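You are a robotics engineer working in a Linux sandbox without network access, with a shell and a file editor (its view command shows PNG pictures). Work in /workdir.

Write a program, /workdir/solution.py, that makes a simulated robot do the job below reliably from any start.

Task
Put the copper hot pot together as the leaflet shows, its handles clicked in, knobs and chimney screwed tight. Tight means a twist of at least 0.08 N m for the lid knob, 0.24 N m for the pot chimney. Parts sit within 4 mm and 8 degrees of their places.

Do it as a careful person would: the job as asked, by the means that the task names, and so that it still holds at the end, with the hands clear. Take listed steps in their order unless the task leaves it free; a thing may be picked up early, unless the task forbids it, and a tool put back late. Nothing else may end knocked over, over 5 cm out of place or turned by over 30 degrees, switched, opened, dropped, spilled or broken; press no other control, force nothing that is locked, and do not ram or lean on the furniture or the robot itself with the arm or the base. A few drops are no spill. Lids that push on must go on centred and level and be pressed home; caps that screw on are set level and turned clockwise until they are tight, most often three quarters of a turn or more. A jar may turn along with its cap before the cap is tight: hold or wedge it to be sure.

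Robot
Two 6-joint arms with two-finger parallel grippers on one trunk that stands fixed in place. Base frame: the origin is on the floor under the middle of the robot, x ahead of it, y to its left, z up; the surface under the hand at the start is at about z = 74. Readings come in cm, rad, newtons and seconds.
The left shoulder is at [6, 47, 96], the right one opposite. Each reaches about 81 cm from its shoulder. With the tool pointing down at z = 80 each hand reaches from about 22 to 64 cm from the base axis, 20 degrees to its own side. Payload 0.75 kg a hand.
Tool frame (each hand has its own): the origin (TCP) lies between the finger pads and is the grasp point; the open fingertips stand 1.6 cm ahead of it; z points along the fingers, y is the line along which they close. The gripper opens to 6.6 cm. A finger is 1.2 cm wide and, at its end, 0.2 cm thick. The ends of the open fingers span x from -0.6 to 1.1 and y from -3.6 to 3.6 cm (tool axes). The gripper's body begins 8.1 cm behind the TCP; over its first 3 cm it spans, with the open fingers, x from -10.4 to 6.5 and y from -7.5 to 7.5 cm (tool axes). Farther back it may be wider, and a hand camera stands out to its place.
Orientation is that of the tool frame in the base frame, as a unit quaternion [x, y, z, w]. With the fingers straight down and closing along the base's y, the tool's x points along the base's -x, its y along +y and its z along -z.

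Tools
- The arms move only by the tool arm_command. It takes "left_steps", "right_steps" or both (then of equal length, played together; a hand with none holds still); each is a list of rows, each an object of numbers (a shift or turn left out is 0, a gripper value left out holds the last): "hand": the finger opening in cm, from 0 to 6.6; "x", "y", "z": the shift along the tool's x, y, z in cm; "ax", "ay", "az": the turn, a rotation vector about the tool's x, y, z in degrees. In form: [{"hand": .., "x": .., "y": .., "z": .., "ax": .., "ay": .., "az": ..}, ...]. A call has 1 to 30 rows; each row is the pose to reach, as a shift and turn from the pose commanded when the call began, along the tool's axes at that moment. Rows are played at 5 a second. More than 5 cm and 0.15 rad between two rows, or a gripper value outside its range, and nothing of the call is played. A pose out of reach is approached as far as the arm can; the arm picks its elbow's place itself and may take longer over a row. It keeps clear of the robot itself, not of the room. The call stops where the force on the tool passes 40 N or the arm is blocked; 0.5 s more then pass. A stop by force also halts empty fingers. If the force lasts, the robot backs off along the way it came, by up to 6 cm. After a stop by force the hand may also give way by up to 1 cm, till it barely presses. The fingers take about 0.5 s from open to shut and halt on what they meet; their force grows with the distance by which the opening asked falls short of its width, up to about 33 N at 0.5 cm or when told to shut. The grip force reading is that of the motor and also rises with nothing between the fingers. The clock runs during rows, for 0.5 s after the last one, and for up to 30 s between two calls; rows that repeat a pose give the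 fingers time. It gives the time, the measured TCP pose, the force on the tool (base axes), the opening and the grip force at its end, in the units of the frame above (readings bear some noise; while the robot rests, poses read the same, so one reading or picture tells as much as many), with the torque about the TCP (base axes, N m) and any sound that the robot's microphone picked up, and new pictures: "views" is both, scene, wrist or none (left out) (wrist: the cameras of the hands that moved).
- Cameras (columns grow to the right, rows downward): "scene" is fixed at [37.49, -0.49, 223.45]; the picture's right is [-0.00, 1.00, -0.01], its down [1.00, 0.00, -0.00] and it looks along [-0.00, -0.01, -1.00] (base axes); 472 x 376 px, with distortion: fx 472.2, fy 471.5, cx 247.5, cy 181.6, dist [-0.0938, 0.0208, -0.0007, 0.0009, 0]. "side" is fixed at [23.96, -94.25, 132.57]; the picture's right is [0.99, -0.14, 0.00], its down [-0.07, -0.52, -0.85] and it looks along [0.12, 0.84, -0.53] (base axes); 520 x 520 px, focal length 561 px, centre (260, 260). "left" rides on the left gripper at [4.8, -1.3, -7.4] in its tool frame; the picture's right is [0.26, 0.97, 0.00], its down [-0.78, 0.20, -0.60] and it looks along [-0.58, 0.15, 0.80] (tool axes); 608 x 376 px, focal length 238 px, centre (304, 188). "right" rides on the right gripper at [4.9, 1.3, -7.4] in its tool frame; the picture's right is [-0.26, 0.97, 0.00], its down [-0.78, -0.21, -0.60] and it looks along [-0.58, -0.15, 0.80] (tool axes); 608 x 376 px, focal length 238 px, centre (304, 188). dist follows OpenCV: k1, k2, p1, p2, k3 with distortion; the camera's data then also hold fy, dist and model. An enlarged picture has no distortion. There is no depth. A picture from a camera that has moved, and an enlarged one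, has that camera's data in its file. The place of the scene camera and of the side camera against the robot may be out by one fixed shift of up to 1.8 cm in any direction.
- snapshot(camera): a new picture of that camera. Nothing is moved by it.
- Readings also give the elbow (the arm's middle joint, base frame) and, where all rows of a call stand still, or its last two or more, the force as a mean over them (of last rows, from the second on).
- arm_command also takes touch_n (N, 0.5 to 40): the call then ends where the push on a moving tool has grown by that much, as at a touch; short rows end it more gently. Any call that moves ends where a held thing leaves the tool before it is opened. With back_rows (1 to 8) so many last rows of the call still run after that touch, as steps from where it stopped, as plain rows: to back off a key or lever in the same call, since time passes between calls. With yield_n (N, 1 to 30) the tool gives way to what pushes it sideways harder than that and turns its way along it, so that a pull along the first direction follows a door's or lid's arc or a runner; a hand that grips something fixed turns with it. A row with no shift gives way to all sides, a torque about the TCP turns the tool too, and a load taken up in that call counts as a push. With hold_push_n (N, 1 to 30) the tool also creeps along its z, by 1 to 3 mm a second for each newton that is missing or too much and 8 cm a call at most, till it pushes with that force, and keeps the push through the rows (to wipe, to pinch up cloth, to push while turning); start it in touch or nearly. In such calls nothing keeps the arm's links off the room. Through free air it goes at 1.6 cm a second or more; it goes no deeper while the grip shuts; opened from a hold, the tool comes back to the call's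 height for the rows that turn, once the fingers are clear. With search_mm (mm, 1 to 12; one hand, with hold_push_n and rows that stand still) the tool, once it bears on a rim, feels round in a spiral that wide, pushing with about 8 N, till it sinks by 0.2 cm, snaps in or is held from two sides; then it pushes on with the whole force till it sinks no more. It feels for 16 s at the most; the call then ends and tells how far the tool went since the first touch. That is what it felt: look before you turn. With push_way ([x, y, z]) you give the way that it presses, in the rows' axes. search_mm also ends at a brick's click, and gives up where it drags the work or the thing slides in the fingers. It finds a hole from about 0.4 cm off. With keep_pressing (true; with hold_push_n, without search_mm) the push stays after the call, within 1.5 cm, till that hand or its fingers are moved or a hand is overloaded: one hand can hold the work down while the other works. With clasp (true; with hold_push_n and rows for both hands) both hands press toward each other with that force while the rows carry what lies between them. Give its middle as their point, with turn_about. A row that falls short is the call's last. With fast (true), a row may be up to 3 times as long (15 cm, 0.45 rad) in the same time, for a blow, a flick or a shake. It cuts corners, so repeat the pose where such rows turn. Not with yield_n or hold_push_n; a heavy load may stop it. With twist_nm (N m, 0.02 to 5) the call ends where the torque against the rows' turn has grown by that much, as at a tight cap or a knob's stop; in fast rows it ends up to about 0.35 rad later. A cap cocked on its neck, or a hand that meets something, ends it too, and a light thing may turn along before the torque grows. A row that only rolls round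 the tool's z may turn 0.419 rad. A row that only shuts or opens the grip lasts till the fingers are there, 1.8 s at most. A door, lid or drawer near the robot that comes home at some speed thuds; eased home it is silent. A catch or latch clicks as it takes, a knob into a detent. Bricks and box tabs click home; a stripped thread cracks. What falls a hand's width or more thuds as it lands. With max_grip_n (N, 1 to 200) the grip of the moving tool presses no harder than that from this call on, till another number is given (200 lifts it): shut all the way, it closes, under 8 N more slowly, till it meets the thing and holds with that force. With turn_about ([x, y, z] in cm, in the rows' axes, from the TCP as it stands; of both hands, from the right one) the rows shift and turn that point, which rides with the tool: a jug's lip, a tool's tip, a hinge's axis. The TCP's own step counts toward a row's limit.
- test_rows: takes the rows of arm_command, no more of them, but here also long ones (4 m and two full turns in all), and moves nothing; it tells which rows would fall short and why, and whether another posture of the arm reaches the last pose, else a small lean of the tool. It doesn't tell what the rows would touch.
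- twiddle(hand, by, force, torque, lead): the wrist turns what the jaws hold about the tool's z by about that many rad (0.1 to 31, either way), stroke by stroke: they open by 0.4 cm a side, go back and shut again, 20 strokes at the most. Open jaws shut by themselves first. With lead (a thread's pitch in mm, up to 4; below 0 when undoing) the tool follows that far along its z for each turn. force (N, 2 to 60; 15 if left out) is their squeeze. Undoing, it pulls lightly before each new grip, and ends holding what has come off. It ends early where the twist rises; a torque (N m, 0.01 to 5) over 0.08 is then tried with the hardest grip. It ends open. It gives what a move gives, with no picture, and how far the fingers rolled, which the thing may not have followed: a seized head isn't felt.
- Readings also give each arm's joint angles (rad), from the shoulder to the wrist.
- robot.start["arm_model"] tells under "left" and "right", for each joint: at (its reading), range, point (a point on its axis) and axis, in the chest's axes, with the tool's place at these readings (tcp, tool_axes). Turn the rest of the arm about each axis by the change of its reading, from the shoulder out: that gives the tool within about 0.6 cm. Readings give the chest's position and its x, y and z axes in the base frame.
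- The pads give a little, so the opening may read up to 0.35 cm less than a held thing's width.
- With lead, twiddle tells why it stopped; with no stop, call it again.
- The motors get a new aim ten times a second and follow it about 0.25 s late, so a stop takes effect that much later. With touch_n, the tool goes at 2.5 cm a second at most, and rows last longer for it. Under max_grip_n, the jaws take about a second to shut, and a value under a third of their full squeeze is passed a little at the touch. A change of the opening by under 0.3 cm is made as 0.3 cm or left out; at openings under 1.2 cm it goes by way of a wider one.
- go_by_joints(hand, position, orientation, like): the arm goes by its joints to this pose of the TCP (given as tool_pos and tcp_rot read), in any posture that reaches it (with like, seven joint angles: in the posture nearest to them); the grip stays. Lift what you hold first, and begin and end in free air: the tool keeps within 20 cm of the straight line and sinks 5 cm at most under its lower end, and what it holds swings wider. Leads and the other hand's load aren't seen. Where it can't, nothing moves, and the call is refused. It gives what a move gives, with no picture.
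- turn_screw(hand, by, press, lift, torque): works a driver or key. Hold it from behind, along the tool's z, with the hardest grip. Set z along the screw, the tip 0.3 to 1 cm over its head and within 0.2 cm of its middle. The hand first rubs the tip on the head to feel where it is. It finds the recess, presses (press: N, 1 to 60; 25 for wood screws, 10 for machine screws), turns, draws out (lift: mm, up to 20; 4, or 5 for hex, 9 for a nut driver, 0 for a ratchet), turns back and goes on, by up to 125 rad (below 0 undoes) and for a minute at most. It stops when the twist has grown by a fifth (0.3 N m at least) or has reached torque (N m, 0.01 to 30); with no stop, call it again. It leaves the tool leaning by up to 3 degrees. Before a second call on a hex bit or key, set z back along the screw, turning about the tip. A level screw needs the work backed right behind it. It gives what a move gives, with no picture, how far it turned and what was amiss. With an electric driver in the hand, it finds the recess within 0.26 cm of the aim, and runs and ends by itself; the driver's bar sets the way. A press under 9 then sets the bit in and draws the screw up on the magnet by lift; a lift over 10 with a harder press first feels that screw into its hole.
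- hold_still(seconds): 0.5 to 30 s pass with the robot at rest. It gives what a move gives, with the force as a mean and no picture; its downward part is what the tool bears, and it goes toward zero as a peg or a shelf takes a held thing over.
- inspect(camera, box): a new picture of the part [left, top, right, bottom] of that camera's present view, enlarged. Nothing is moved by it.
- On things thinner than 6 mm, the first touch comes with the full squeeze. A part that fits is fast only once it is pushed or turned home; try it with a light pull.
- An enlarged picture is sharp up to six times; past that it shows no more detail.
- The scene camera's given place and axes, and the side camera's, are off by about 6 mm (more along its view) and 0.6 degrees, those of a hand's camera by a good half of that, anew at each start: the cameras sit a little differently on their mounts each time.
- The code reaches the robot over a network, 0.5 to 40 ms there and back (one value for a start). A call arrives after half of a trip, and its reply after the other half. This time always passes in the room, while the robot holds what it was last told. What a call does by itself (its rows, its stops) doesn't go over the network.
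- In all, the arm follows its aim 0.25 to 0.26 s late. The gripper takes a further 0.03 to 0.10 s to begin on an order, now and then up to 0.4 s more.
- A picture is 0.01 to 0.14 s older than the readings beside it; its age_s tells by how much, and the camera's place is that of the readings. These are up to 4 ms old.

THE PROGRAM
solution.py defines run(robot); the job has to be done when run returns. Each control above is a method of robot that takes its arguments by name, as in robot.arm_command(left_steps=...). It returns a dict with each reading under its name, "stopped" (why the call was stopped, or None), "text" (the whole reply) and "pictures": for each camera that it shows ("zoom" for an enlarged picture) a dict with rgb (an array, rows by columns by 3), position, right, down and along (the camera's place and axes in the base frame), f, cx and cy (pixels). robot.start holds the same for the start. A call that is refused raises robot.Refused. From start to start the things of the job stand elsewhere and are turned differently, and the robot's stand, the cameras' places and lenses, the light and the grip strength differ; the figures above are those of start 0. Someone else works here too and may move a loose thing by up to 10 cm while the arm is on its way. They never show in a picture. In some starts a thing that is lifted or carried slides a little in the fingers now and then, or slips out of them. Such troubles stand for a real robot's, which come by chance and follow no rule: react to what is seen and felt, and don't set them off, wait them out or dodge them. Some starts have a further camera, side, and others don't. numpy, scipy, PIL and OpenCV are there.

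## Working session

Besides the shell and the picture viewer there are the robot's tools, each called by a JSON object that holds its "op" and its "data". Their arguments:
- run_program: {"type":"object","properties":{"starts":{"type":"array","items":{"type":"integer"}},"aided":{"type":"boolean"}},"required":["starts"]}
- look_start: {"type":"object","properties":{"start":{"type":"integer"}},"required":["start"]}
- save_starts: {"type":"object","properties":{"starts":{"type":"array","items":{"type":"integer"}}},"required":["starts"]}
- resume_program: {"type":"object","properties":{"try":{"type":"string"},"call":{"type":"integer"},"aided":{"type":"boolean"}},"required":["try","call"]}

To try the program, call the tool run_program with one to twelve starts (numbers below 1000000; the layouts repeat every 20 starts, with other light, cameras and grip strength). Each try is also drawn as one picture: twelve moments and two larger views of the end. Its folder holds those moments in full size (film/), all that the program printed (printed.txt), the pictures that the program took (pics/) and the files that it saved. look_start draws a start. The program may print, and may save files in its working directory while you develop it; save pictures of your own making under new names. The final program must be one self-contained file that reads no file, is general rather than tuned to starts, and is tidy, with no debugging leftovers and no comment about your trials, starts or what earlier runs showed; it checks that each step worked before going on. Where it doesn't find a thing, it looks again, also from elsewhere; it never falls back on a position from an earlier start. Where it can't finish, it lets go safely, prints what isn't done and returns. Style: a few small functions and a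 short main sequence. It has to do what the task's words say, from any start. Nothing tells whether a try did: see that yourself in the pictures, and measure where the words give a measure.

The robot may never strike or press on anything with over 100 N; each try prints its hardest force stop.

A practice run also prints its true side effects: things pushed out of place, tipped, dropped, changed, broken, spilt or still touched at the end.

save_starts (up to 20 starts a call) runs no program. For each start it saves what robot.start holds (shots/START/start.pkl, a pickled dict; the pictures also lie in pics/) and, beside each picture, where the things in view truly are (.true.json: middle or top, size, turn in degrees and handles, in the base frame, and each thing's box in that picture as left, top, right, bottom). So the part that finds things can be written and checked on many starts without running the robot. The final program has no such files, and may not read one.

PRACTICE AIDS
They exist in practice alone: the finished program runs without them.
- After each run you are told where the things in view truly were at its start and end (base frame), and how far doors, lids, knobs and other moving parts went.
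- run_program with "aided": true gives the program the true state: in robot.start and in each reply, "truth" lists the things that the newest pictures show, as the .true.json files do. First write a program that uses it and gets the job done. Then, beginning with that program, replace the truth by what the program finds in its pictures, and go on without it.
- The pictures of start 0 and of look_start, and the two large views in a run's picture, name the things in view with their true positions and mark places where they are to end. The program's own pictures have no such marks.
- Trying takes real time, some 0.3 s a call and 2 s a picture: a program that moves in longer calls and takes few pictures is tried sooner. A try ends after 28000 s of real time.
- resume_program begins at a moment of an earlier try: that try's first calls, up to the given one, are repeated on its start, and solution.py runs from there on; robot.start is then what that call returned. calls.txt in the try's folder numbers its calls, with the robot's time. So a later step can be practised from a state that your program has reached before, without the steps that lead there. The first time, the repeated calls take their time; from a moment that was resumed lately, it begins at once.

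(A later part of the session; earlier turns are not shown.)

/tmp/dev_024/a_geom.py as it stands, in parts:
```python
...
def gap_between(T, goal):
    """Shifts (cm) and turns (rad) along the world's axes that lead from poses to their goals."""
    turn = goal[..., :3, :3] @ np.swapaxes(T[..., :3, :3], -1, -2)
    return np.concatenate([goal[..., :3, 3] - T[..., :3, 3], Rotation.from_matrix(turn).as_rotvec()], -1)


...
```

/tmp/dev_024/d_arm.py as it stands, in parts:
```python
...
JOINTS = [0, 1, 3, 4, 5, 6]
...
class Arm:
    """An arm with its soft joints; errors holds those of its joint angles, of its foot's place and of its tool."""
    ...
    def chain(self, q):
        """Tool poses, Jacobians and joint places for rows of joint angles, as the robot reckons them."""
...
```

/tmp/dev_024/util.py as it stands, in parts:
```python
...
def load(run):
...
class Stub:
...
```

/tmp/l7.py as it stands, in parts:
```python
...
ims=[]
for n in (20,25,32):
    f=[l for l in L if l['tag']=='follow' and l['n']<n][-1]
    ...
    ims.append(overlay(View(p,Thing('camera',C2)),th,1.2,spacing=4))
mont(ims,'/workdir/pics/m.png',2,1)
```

View /workdir/pics/m.png

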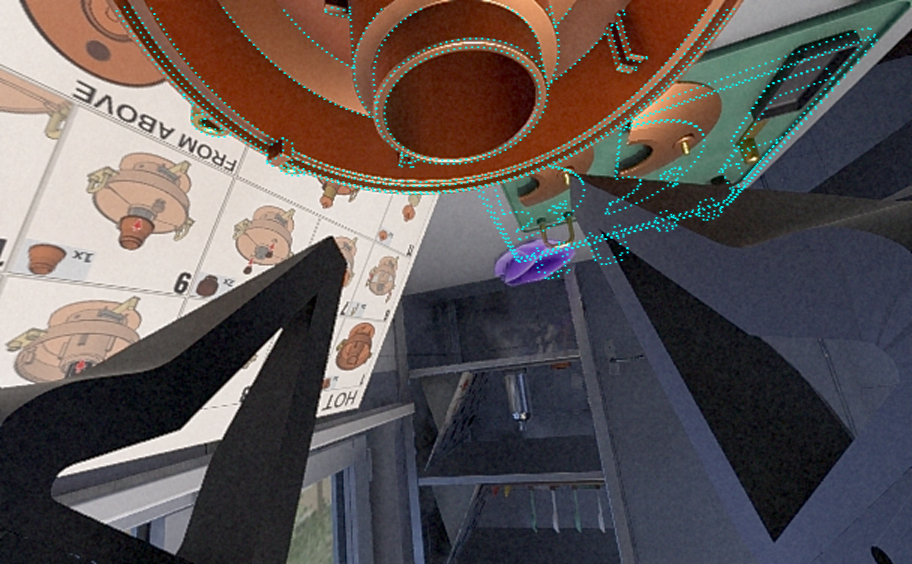

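```bash
cd /workdir; sed -i 's/for n in (20,25,32)/for n in (25,32)/' /tmp/l7.py; sed -i 's/^mont(ims/from see import view_of\nfor n in (12,14):\n    v,m=view_of(L,n); ims.append(overlay(v,[(SHAPES[k],T) for k,T,c,ag in m["things"]]+[(Shape(*finger_pieces(6.6)),m["arms"][1])],1.2,spacing=4)); print(n,m["fingers"],[(k,round(float(g),2)) for k,T,c,g in m["things"] if g is not None])\nmont(ims/' /tmp/l7.py; python3 /tmp/l7.py
```

```text
[('tray', array([ 49.44, -32.65,  74.01])), ('tray', array([44.95, 32.13, 74.04])), ('pot', array([59.23, -3.57, 74.  ]))]
25 read [ 56.79 -14.8   94.43] est [ 56.55 -14.56  94.74] [-3.42 -3.41  3.86] fk [ 56.71 -14.85  94.52]
  agr [0.47] true-est [ 0.7   0.62  2.31  2.41 -4.2   0.42] true-read [ 0.46  0.87  2.62  5.88 -2.37 -4.31] est-read [-0.24  0.24  0.31  3.31  1.72 -4.89]
32 read [ 56.84 -15.12  94.81] est [ 56.62 -14.87  95.04] [-3.4  -3.4   4.04] fk [ 56.77 -15.17  94.81]
  agr [0.47] true-est [ 0.41  0.57  2.18  1.95 -3.71 -0.18] true-read [ 0.19  0.82  2.41  5.45 -1.74 -4.97] est-read [-0.22  0.25  0.23  3.34  1.89 -4.93]
12 [] [('tray', 0.85), ('pot', 0.65), ('chimney', 0.73), ('cap', 0.63), ('pipe', 0.75), ('charcoal', 0.7), ('grate', 0.54), ('divider', 0.42), ('divider', 0.4), ('divider', 0.3), ('divider', 0.52)]
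14 [np.float32(0.675697)] [('tray', 0.78), ('cap', 0.71), ('charcoal', 0.71), ('divider', 0.48), ('divider', 0.42), ('divider', 0.46), ('divider', 0.5)]
```

View /workdir/pics/m.png

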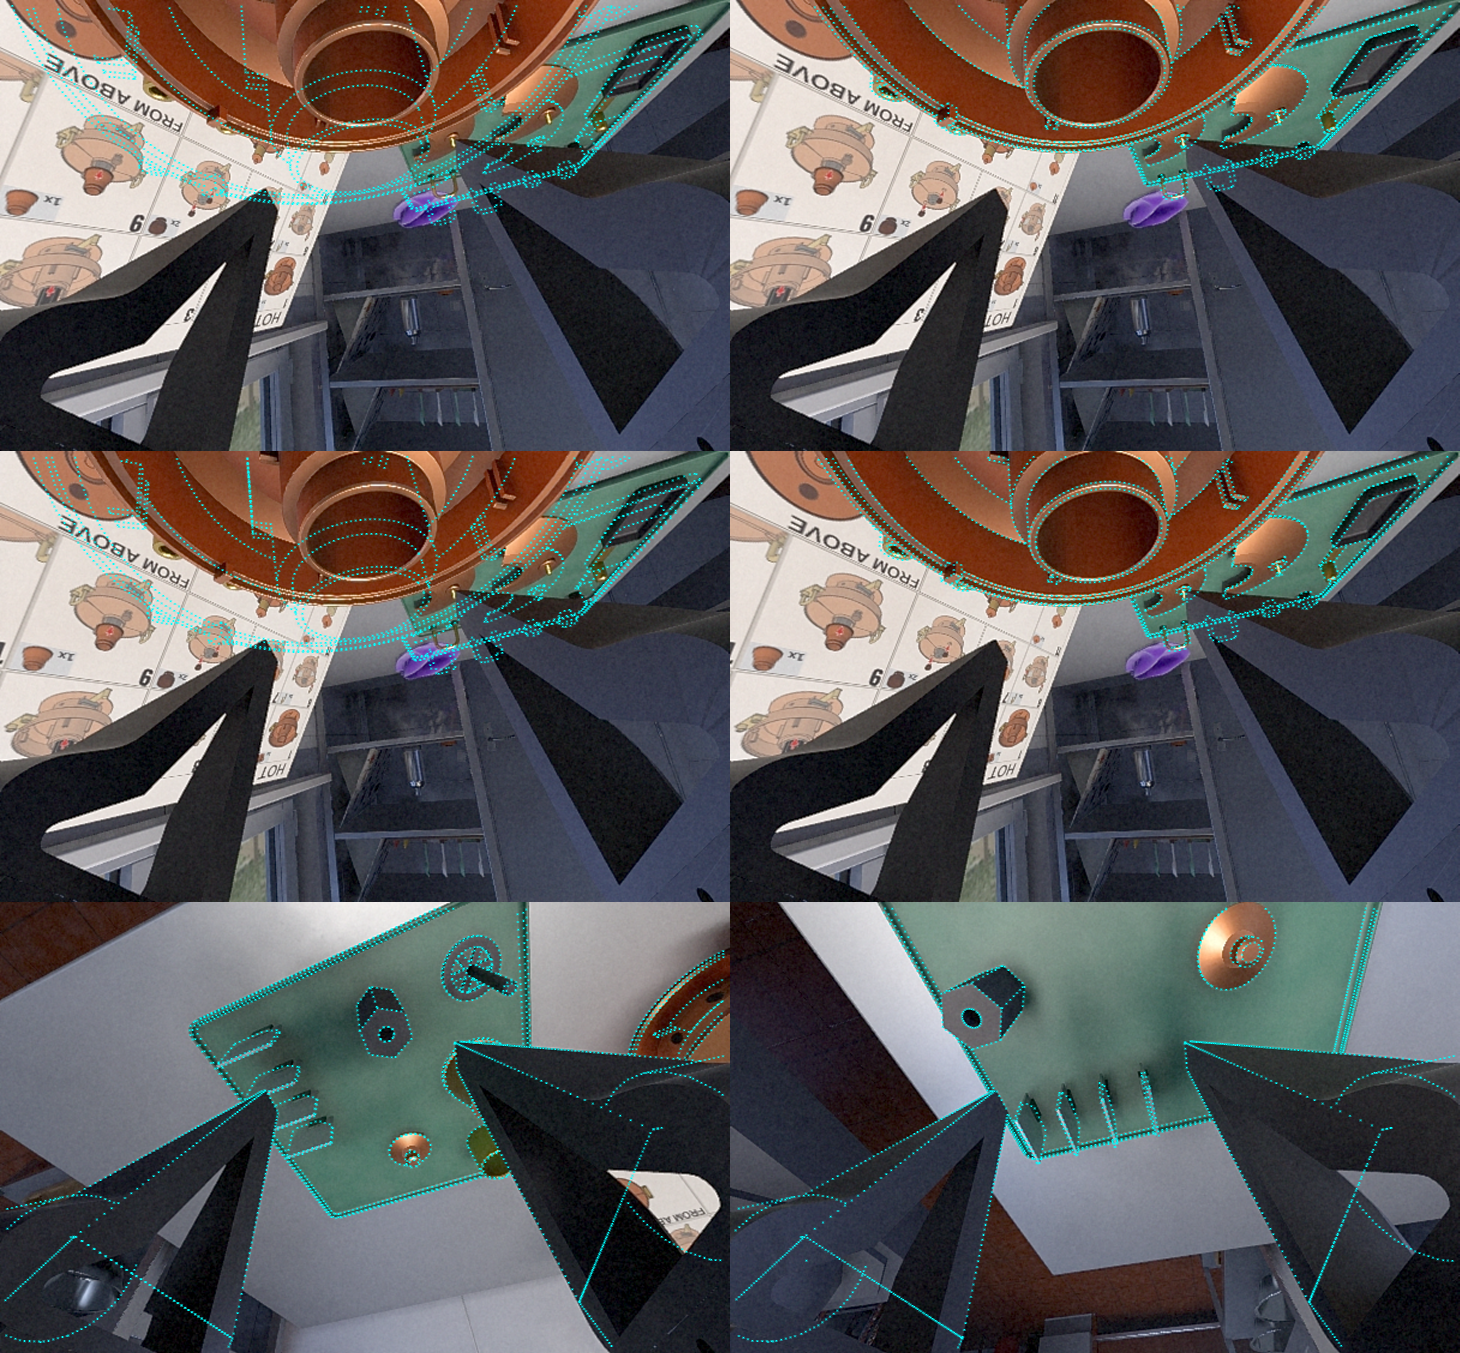

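```bash
cd /workdir; cat > /tmp/l5.py <<'E'
import sys
sys.path.insert(0,'/workdir/dev')
from util import *
R=[]
for s in range(100,112):
    L=pickle.load(open(f'/workdir/runs/024_start{s}/log.pkl','rb')); q={}; lastq={}
    for l in L:
        if l['tag']=='follow': q[l['side']]=l['q']
        if l['tag']=='refine' and l['side']!='scene' and l['side'] in q:
            k=int(l['side']=='right'); d=gap_between(l['arms0'][k],l['arms'][k]); Q=q[l['side']]
            if l['n']>14 and abs(Q[2]-lastq[l['side']][2])>.25 and Q[2]<.85: print(s,l['n'],l['side'][0],Q,'from %.2f'%lastq[l['side']][2],d[:3],d[3:]*57)
            lastq[l['side']]=Q
L=load('024_start110')
for l in L:
    if l['n'] in(24,31) and l['name']=='arm_command': print(l['reply']['text'][330:700]); 
A=Arm(Stub(L[0]['reply']),'right'); print(L[0]['reply']['arm_model']['right']['range'])
for l in L:
    if l['n'] in(11,13,24,31) and l['name']=='arm_command':
        r=l['reply']; T,J,P=A.chain(np.array(r['right_joint angles'])[JOINTS]); print(T[0][:3,3],r['right_tool_pos'],P[0][2],r['right_elbow'])
E
python3 /tmp/l5.py
```

```text
102 371 l [ 1.16  0.75  0.84 -0.02  1.53  1.63] from 1.88 [-0.05  0.02  0.06] [-0.25 -0.09  0.03]
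102 521 l [ 1.18  0.77  0.81 -0.03  1.54  1.63] from 1.48 [0.   0.04 0.03] [ 0.02 -0.    0.05]
103 20 r [ 0.75  0.79  0.81  0.11  1.27 -0.68] from 1.32 [-0.03 -0.1  -0.08] [-0.08  0.44  0.08]
105 20 l [ 0.79  0.77  0.84  0.1   1.35 -0.56] from 1.32 [ 0.01 -0.01 -0.03] [ 0.53 -0.09  0.1 ]
105 39 l [ 0.98  0.84  0.84  0.23  1.57 -1.82] from 1.34 [-0.  0. -0.] [-0.02 -0.01  0.02]
107 965 r [ 1.06  0.75  0.74 -0.04  1.64 -0.24] from 1.38 [-0.01  0.01 -0.03] [ 0.15 -0.1  -0.12]
108 283 r [ 1.14  0.77  0.83 -0.04  1.55  1.75] from 2.05 [-0.02 -0.05 -0.  ] [-0.02 -0.03 -0.01]
108 934 r [ 1.    0.69  0.83 -0.04  1.64  1.19] from 1.53 [-0.01  0.01 -0.01] [ 0.09  0.1  -0.14]
109 881 r [ 1.1   0.7   0.81 -0.01  1.69  0.12] from 1.62 [0.02 0.02 0.  ] [ 0.18 -0.01 -0.09]
111 572 l [ 1.1   0.8   0.73 -0.03  1.61  2.62] from 2.39 [-0.04  0.19 -0.02] [ 0.14 -0.02  0.12]
111 752 l [ 1.12  0.75  0.83 -0.04  1.54 -1.54] from 2.19 [ 0.   -0.01  0.03] [-0.16  0.06 -0.01]
3, 91.14]
right_tcp_rot: [-0.669, 0.683, 0.199, 0.216]
right_ft_force: [3.9, 2.3, 1.6]
right_torque: [-0.26, 0.18, 0.11]
right_finger_gap: 6.59
right_finger_force: 0.0
right_joint angles: [0.511, 1.129, 0.0, 0.3, 0.504, 1.389, -1.049]
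right_elbow: [31.92, -32.5, 103.5]
right joints allow a turn about the tool's z of: [4.014, -1.92]
chest position: [-0.0, -0.0, 95.99]

 91.46]
right_tcp_rot: [-0.667, 0.684, 0.2, 0.217]
right_ft_force: [0.9, 0.6, 1.3]
right_torque: [-0.06, 0.28, 0.14]
right_finger_gap: 6.59
right_finger_force: 0.1
right_joint angles: [0.506, 1.098, 0.0, 0.354, 0.508, 1.37, -1.063]
right_elbow: [31.71, -32.69, 104.4]
right joints allow a turn about the tool's z of: [4.014, -1.92]
chest position: [-0.0, -0.0, 95.99]
ch
[[-3.05433, 3.05433], [-1.81514, 1.22173], [0.0, 0.0], [0.03491, 3.10669], [-3.05433, 3.05433], [-1.8326, 2.19911], [-3.05433, 3.05433]]
[ 34.6  -32.73  96.05] [34.61, -32.75, 96.1] [  9.36 -45.33 126.34] [9.3, -45.31, 126.4]
[ 45.12 -32.9   92.99] [45.15, -32.92, 93.0] [ 19.05 -42.05 123.2 ] [18.99, -42.11, 123.19]
[58.38 -6.75 91.16] [58.32, -6.73, 91.14] [ 31.87 -32.5  103.43] [31.92, -32.5, 103.5]
[58.41 -7.07 91.41] [58.41, -7.05, 91.46] [ 31.73 -32.74 104.35] [31.71, -32.69, 104.4]
```

```bash
cd /workdir; cat /tmp/l3.py; python3 /tmp/l3.py 024_start100 024_start101 024_start105 2>&1 | cut -c1-170 | head -70; python3 dev/brief.py 024_start1{00,01,04,05,06,07,08,09,11} | grep -oE '(pan|grate|charcoal|divider|handle|lid|knob|chimney|pipe|cap) -?[0-9.]+ -?[0-9.]+ -?[0-9.]+ /[0-9]+d' | awk '{k=$1; a=sqrt($2*$2+$3*$3); if(a>m[k])m[k]=a; if($4>hi[k]||!(k in hi))hi[k]=$4; if($4<lo[k]||!(k in lo))lo[k]=$4; t=substr($5,2)+0; if(t>tt[k])tt[k]=t} END{for(k in m)print k,m[k],lo[k],hi[k],tt[k]}'
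```

```text
import sys
sys.path.insert(0,'/workdir/dev')
from util import *
for run in sys.argv[1:]:
    L=pickle.load(open(f'/workdir/runs/{run}/log.pkl','rb')); last=None; out=''
    for i,l in enumerate(L):
        if l['name']=='arm_command': last=l
        if l['tag']=='press':
            r=last['reply']; s='left' if 'left_steps' in last['args'] else 'right'; p=np.array(r[s+'_tool_pos'])
            ts=[t for t in r.get('truth') or [] if 'handle' in t['name']]; t=min(ts,key=lambda t:norm(np.array(t['centre'])-p)) if ts else None
            if l['force']==6: out+=f"\n {run[-3:]} {last['n']} q6 {r[s+'_joint angles'][6]:.1f} pitch {180-tilt_of(pose(turn=Rotation.from_quat(r[s+'_tcp_rot']).as_rotvec(degrees=True))):.0f}:"
            out+=f" | {l['force']} F{r[s+'_ft_force'][2]:.0f} z{p[2]:.2f} "+(f"{t['foot_top_z'][0]:.1f} t{t['tilt']:.0f}" if t else '')+(' SNAP' if l['clicked'] else '')
    print(out,end='')

 100 388 q6 -2.6 pitch 16: | 6 F10 z89.97 83.7 t2 | 12 F8 z89.96 83.6 t3 | 18 F12 z89.49 83.6 t3 | 24 F6 z89.33 83.6 t3 | 30 F13 z88.76 83.6 t3
 100 454 q6 1.6 pitch 3: | 6 F10 z89.82 83.7 t1 | 12 F10 z89.80 83.6 t3 | 18 F11 z88.84 83.6 t3 | 24 F4 z88.78 83.6 t4 | 30 F6 z88.57 83.6 t4
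 101 418 q6 0.3 pitch 9: | 6 F12 z90.01 83.7 t1 | 12 F11 z89.95 83.6 t3 | 18 F17 z89.84 83.6 t3 | 24 F20 z89.79 83.6 t3 | 30 F18 z88.32 83.6 t3
 101 484 q6 1.6 pitch 2: | 6 F15 z89.88 83.6 t0 SNAP
 105 367 q6 0.4 pitch 7: | 6 F14 z89.58 83.6 t0 SNAP
 105 429 q6 1.5 pitch 3: | 6 F12 z89.84 83.7 t2 | 12 F8 z89.84 83.7 t2 | 18 F14 z89.79 83.6 t2 | 24 F17 z89.70 83.6 t1 SNAP
pan 0.707107 -0.3 0.2 
divider 1.65529 -0.5 0.1 
cap 1.20416 -0.2 0.8 1
pipe 0.707107 -0.5 1.2 1
chimney 1.02956 -0.5 0.4 1
lid 1.30384 -0.1 1.8 1
charcoal 1.78045  2.1 1
knob 1.56205 -1.7  
handle 2.02485 -0.9 0.3 
grate 1.61555  0.5 
```

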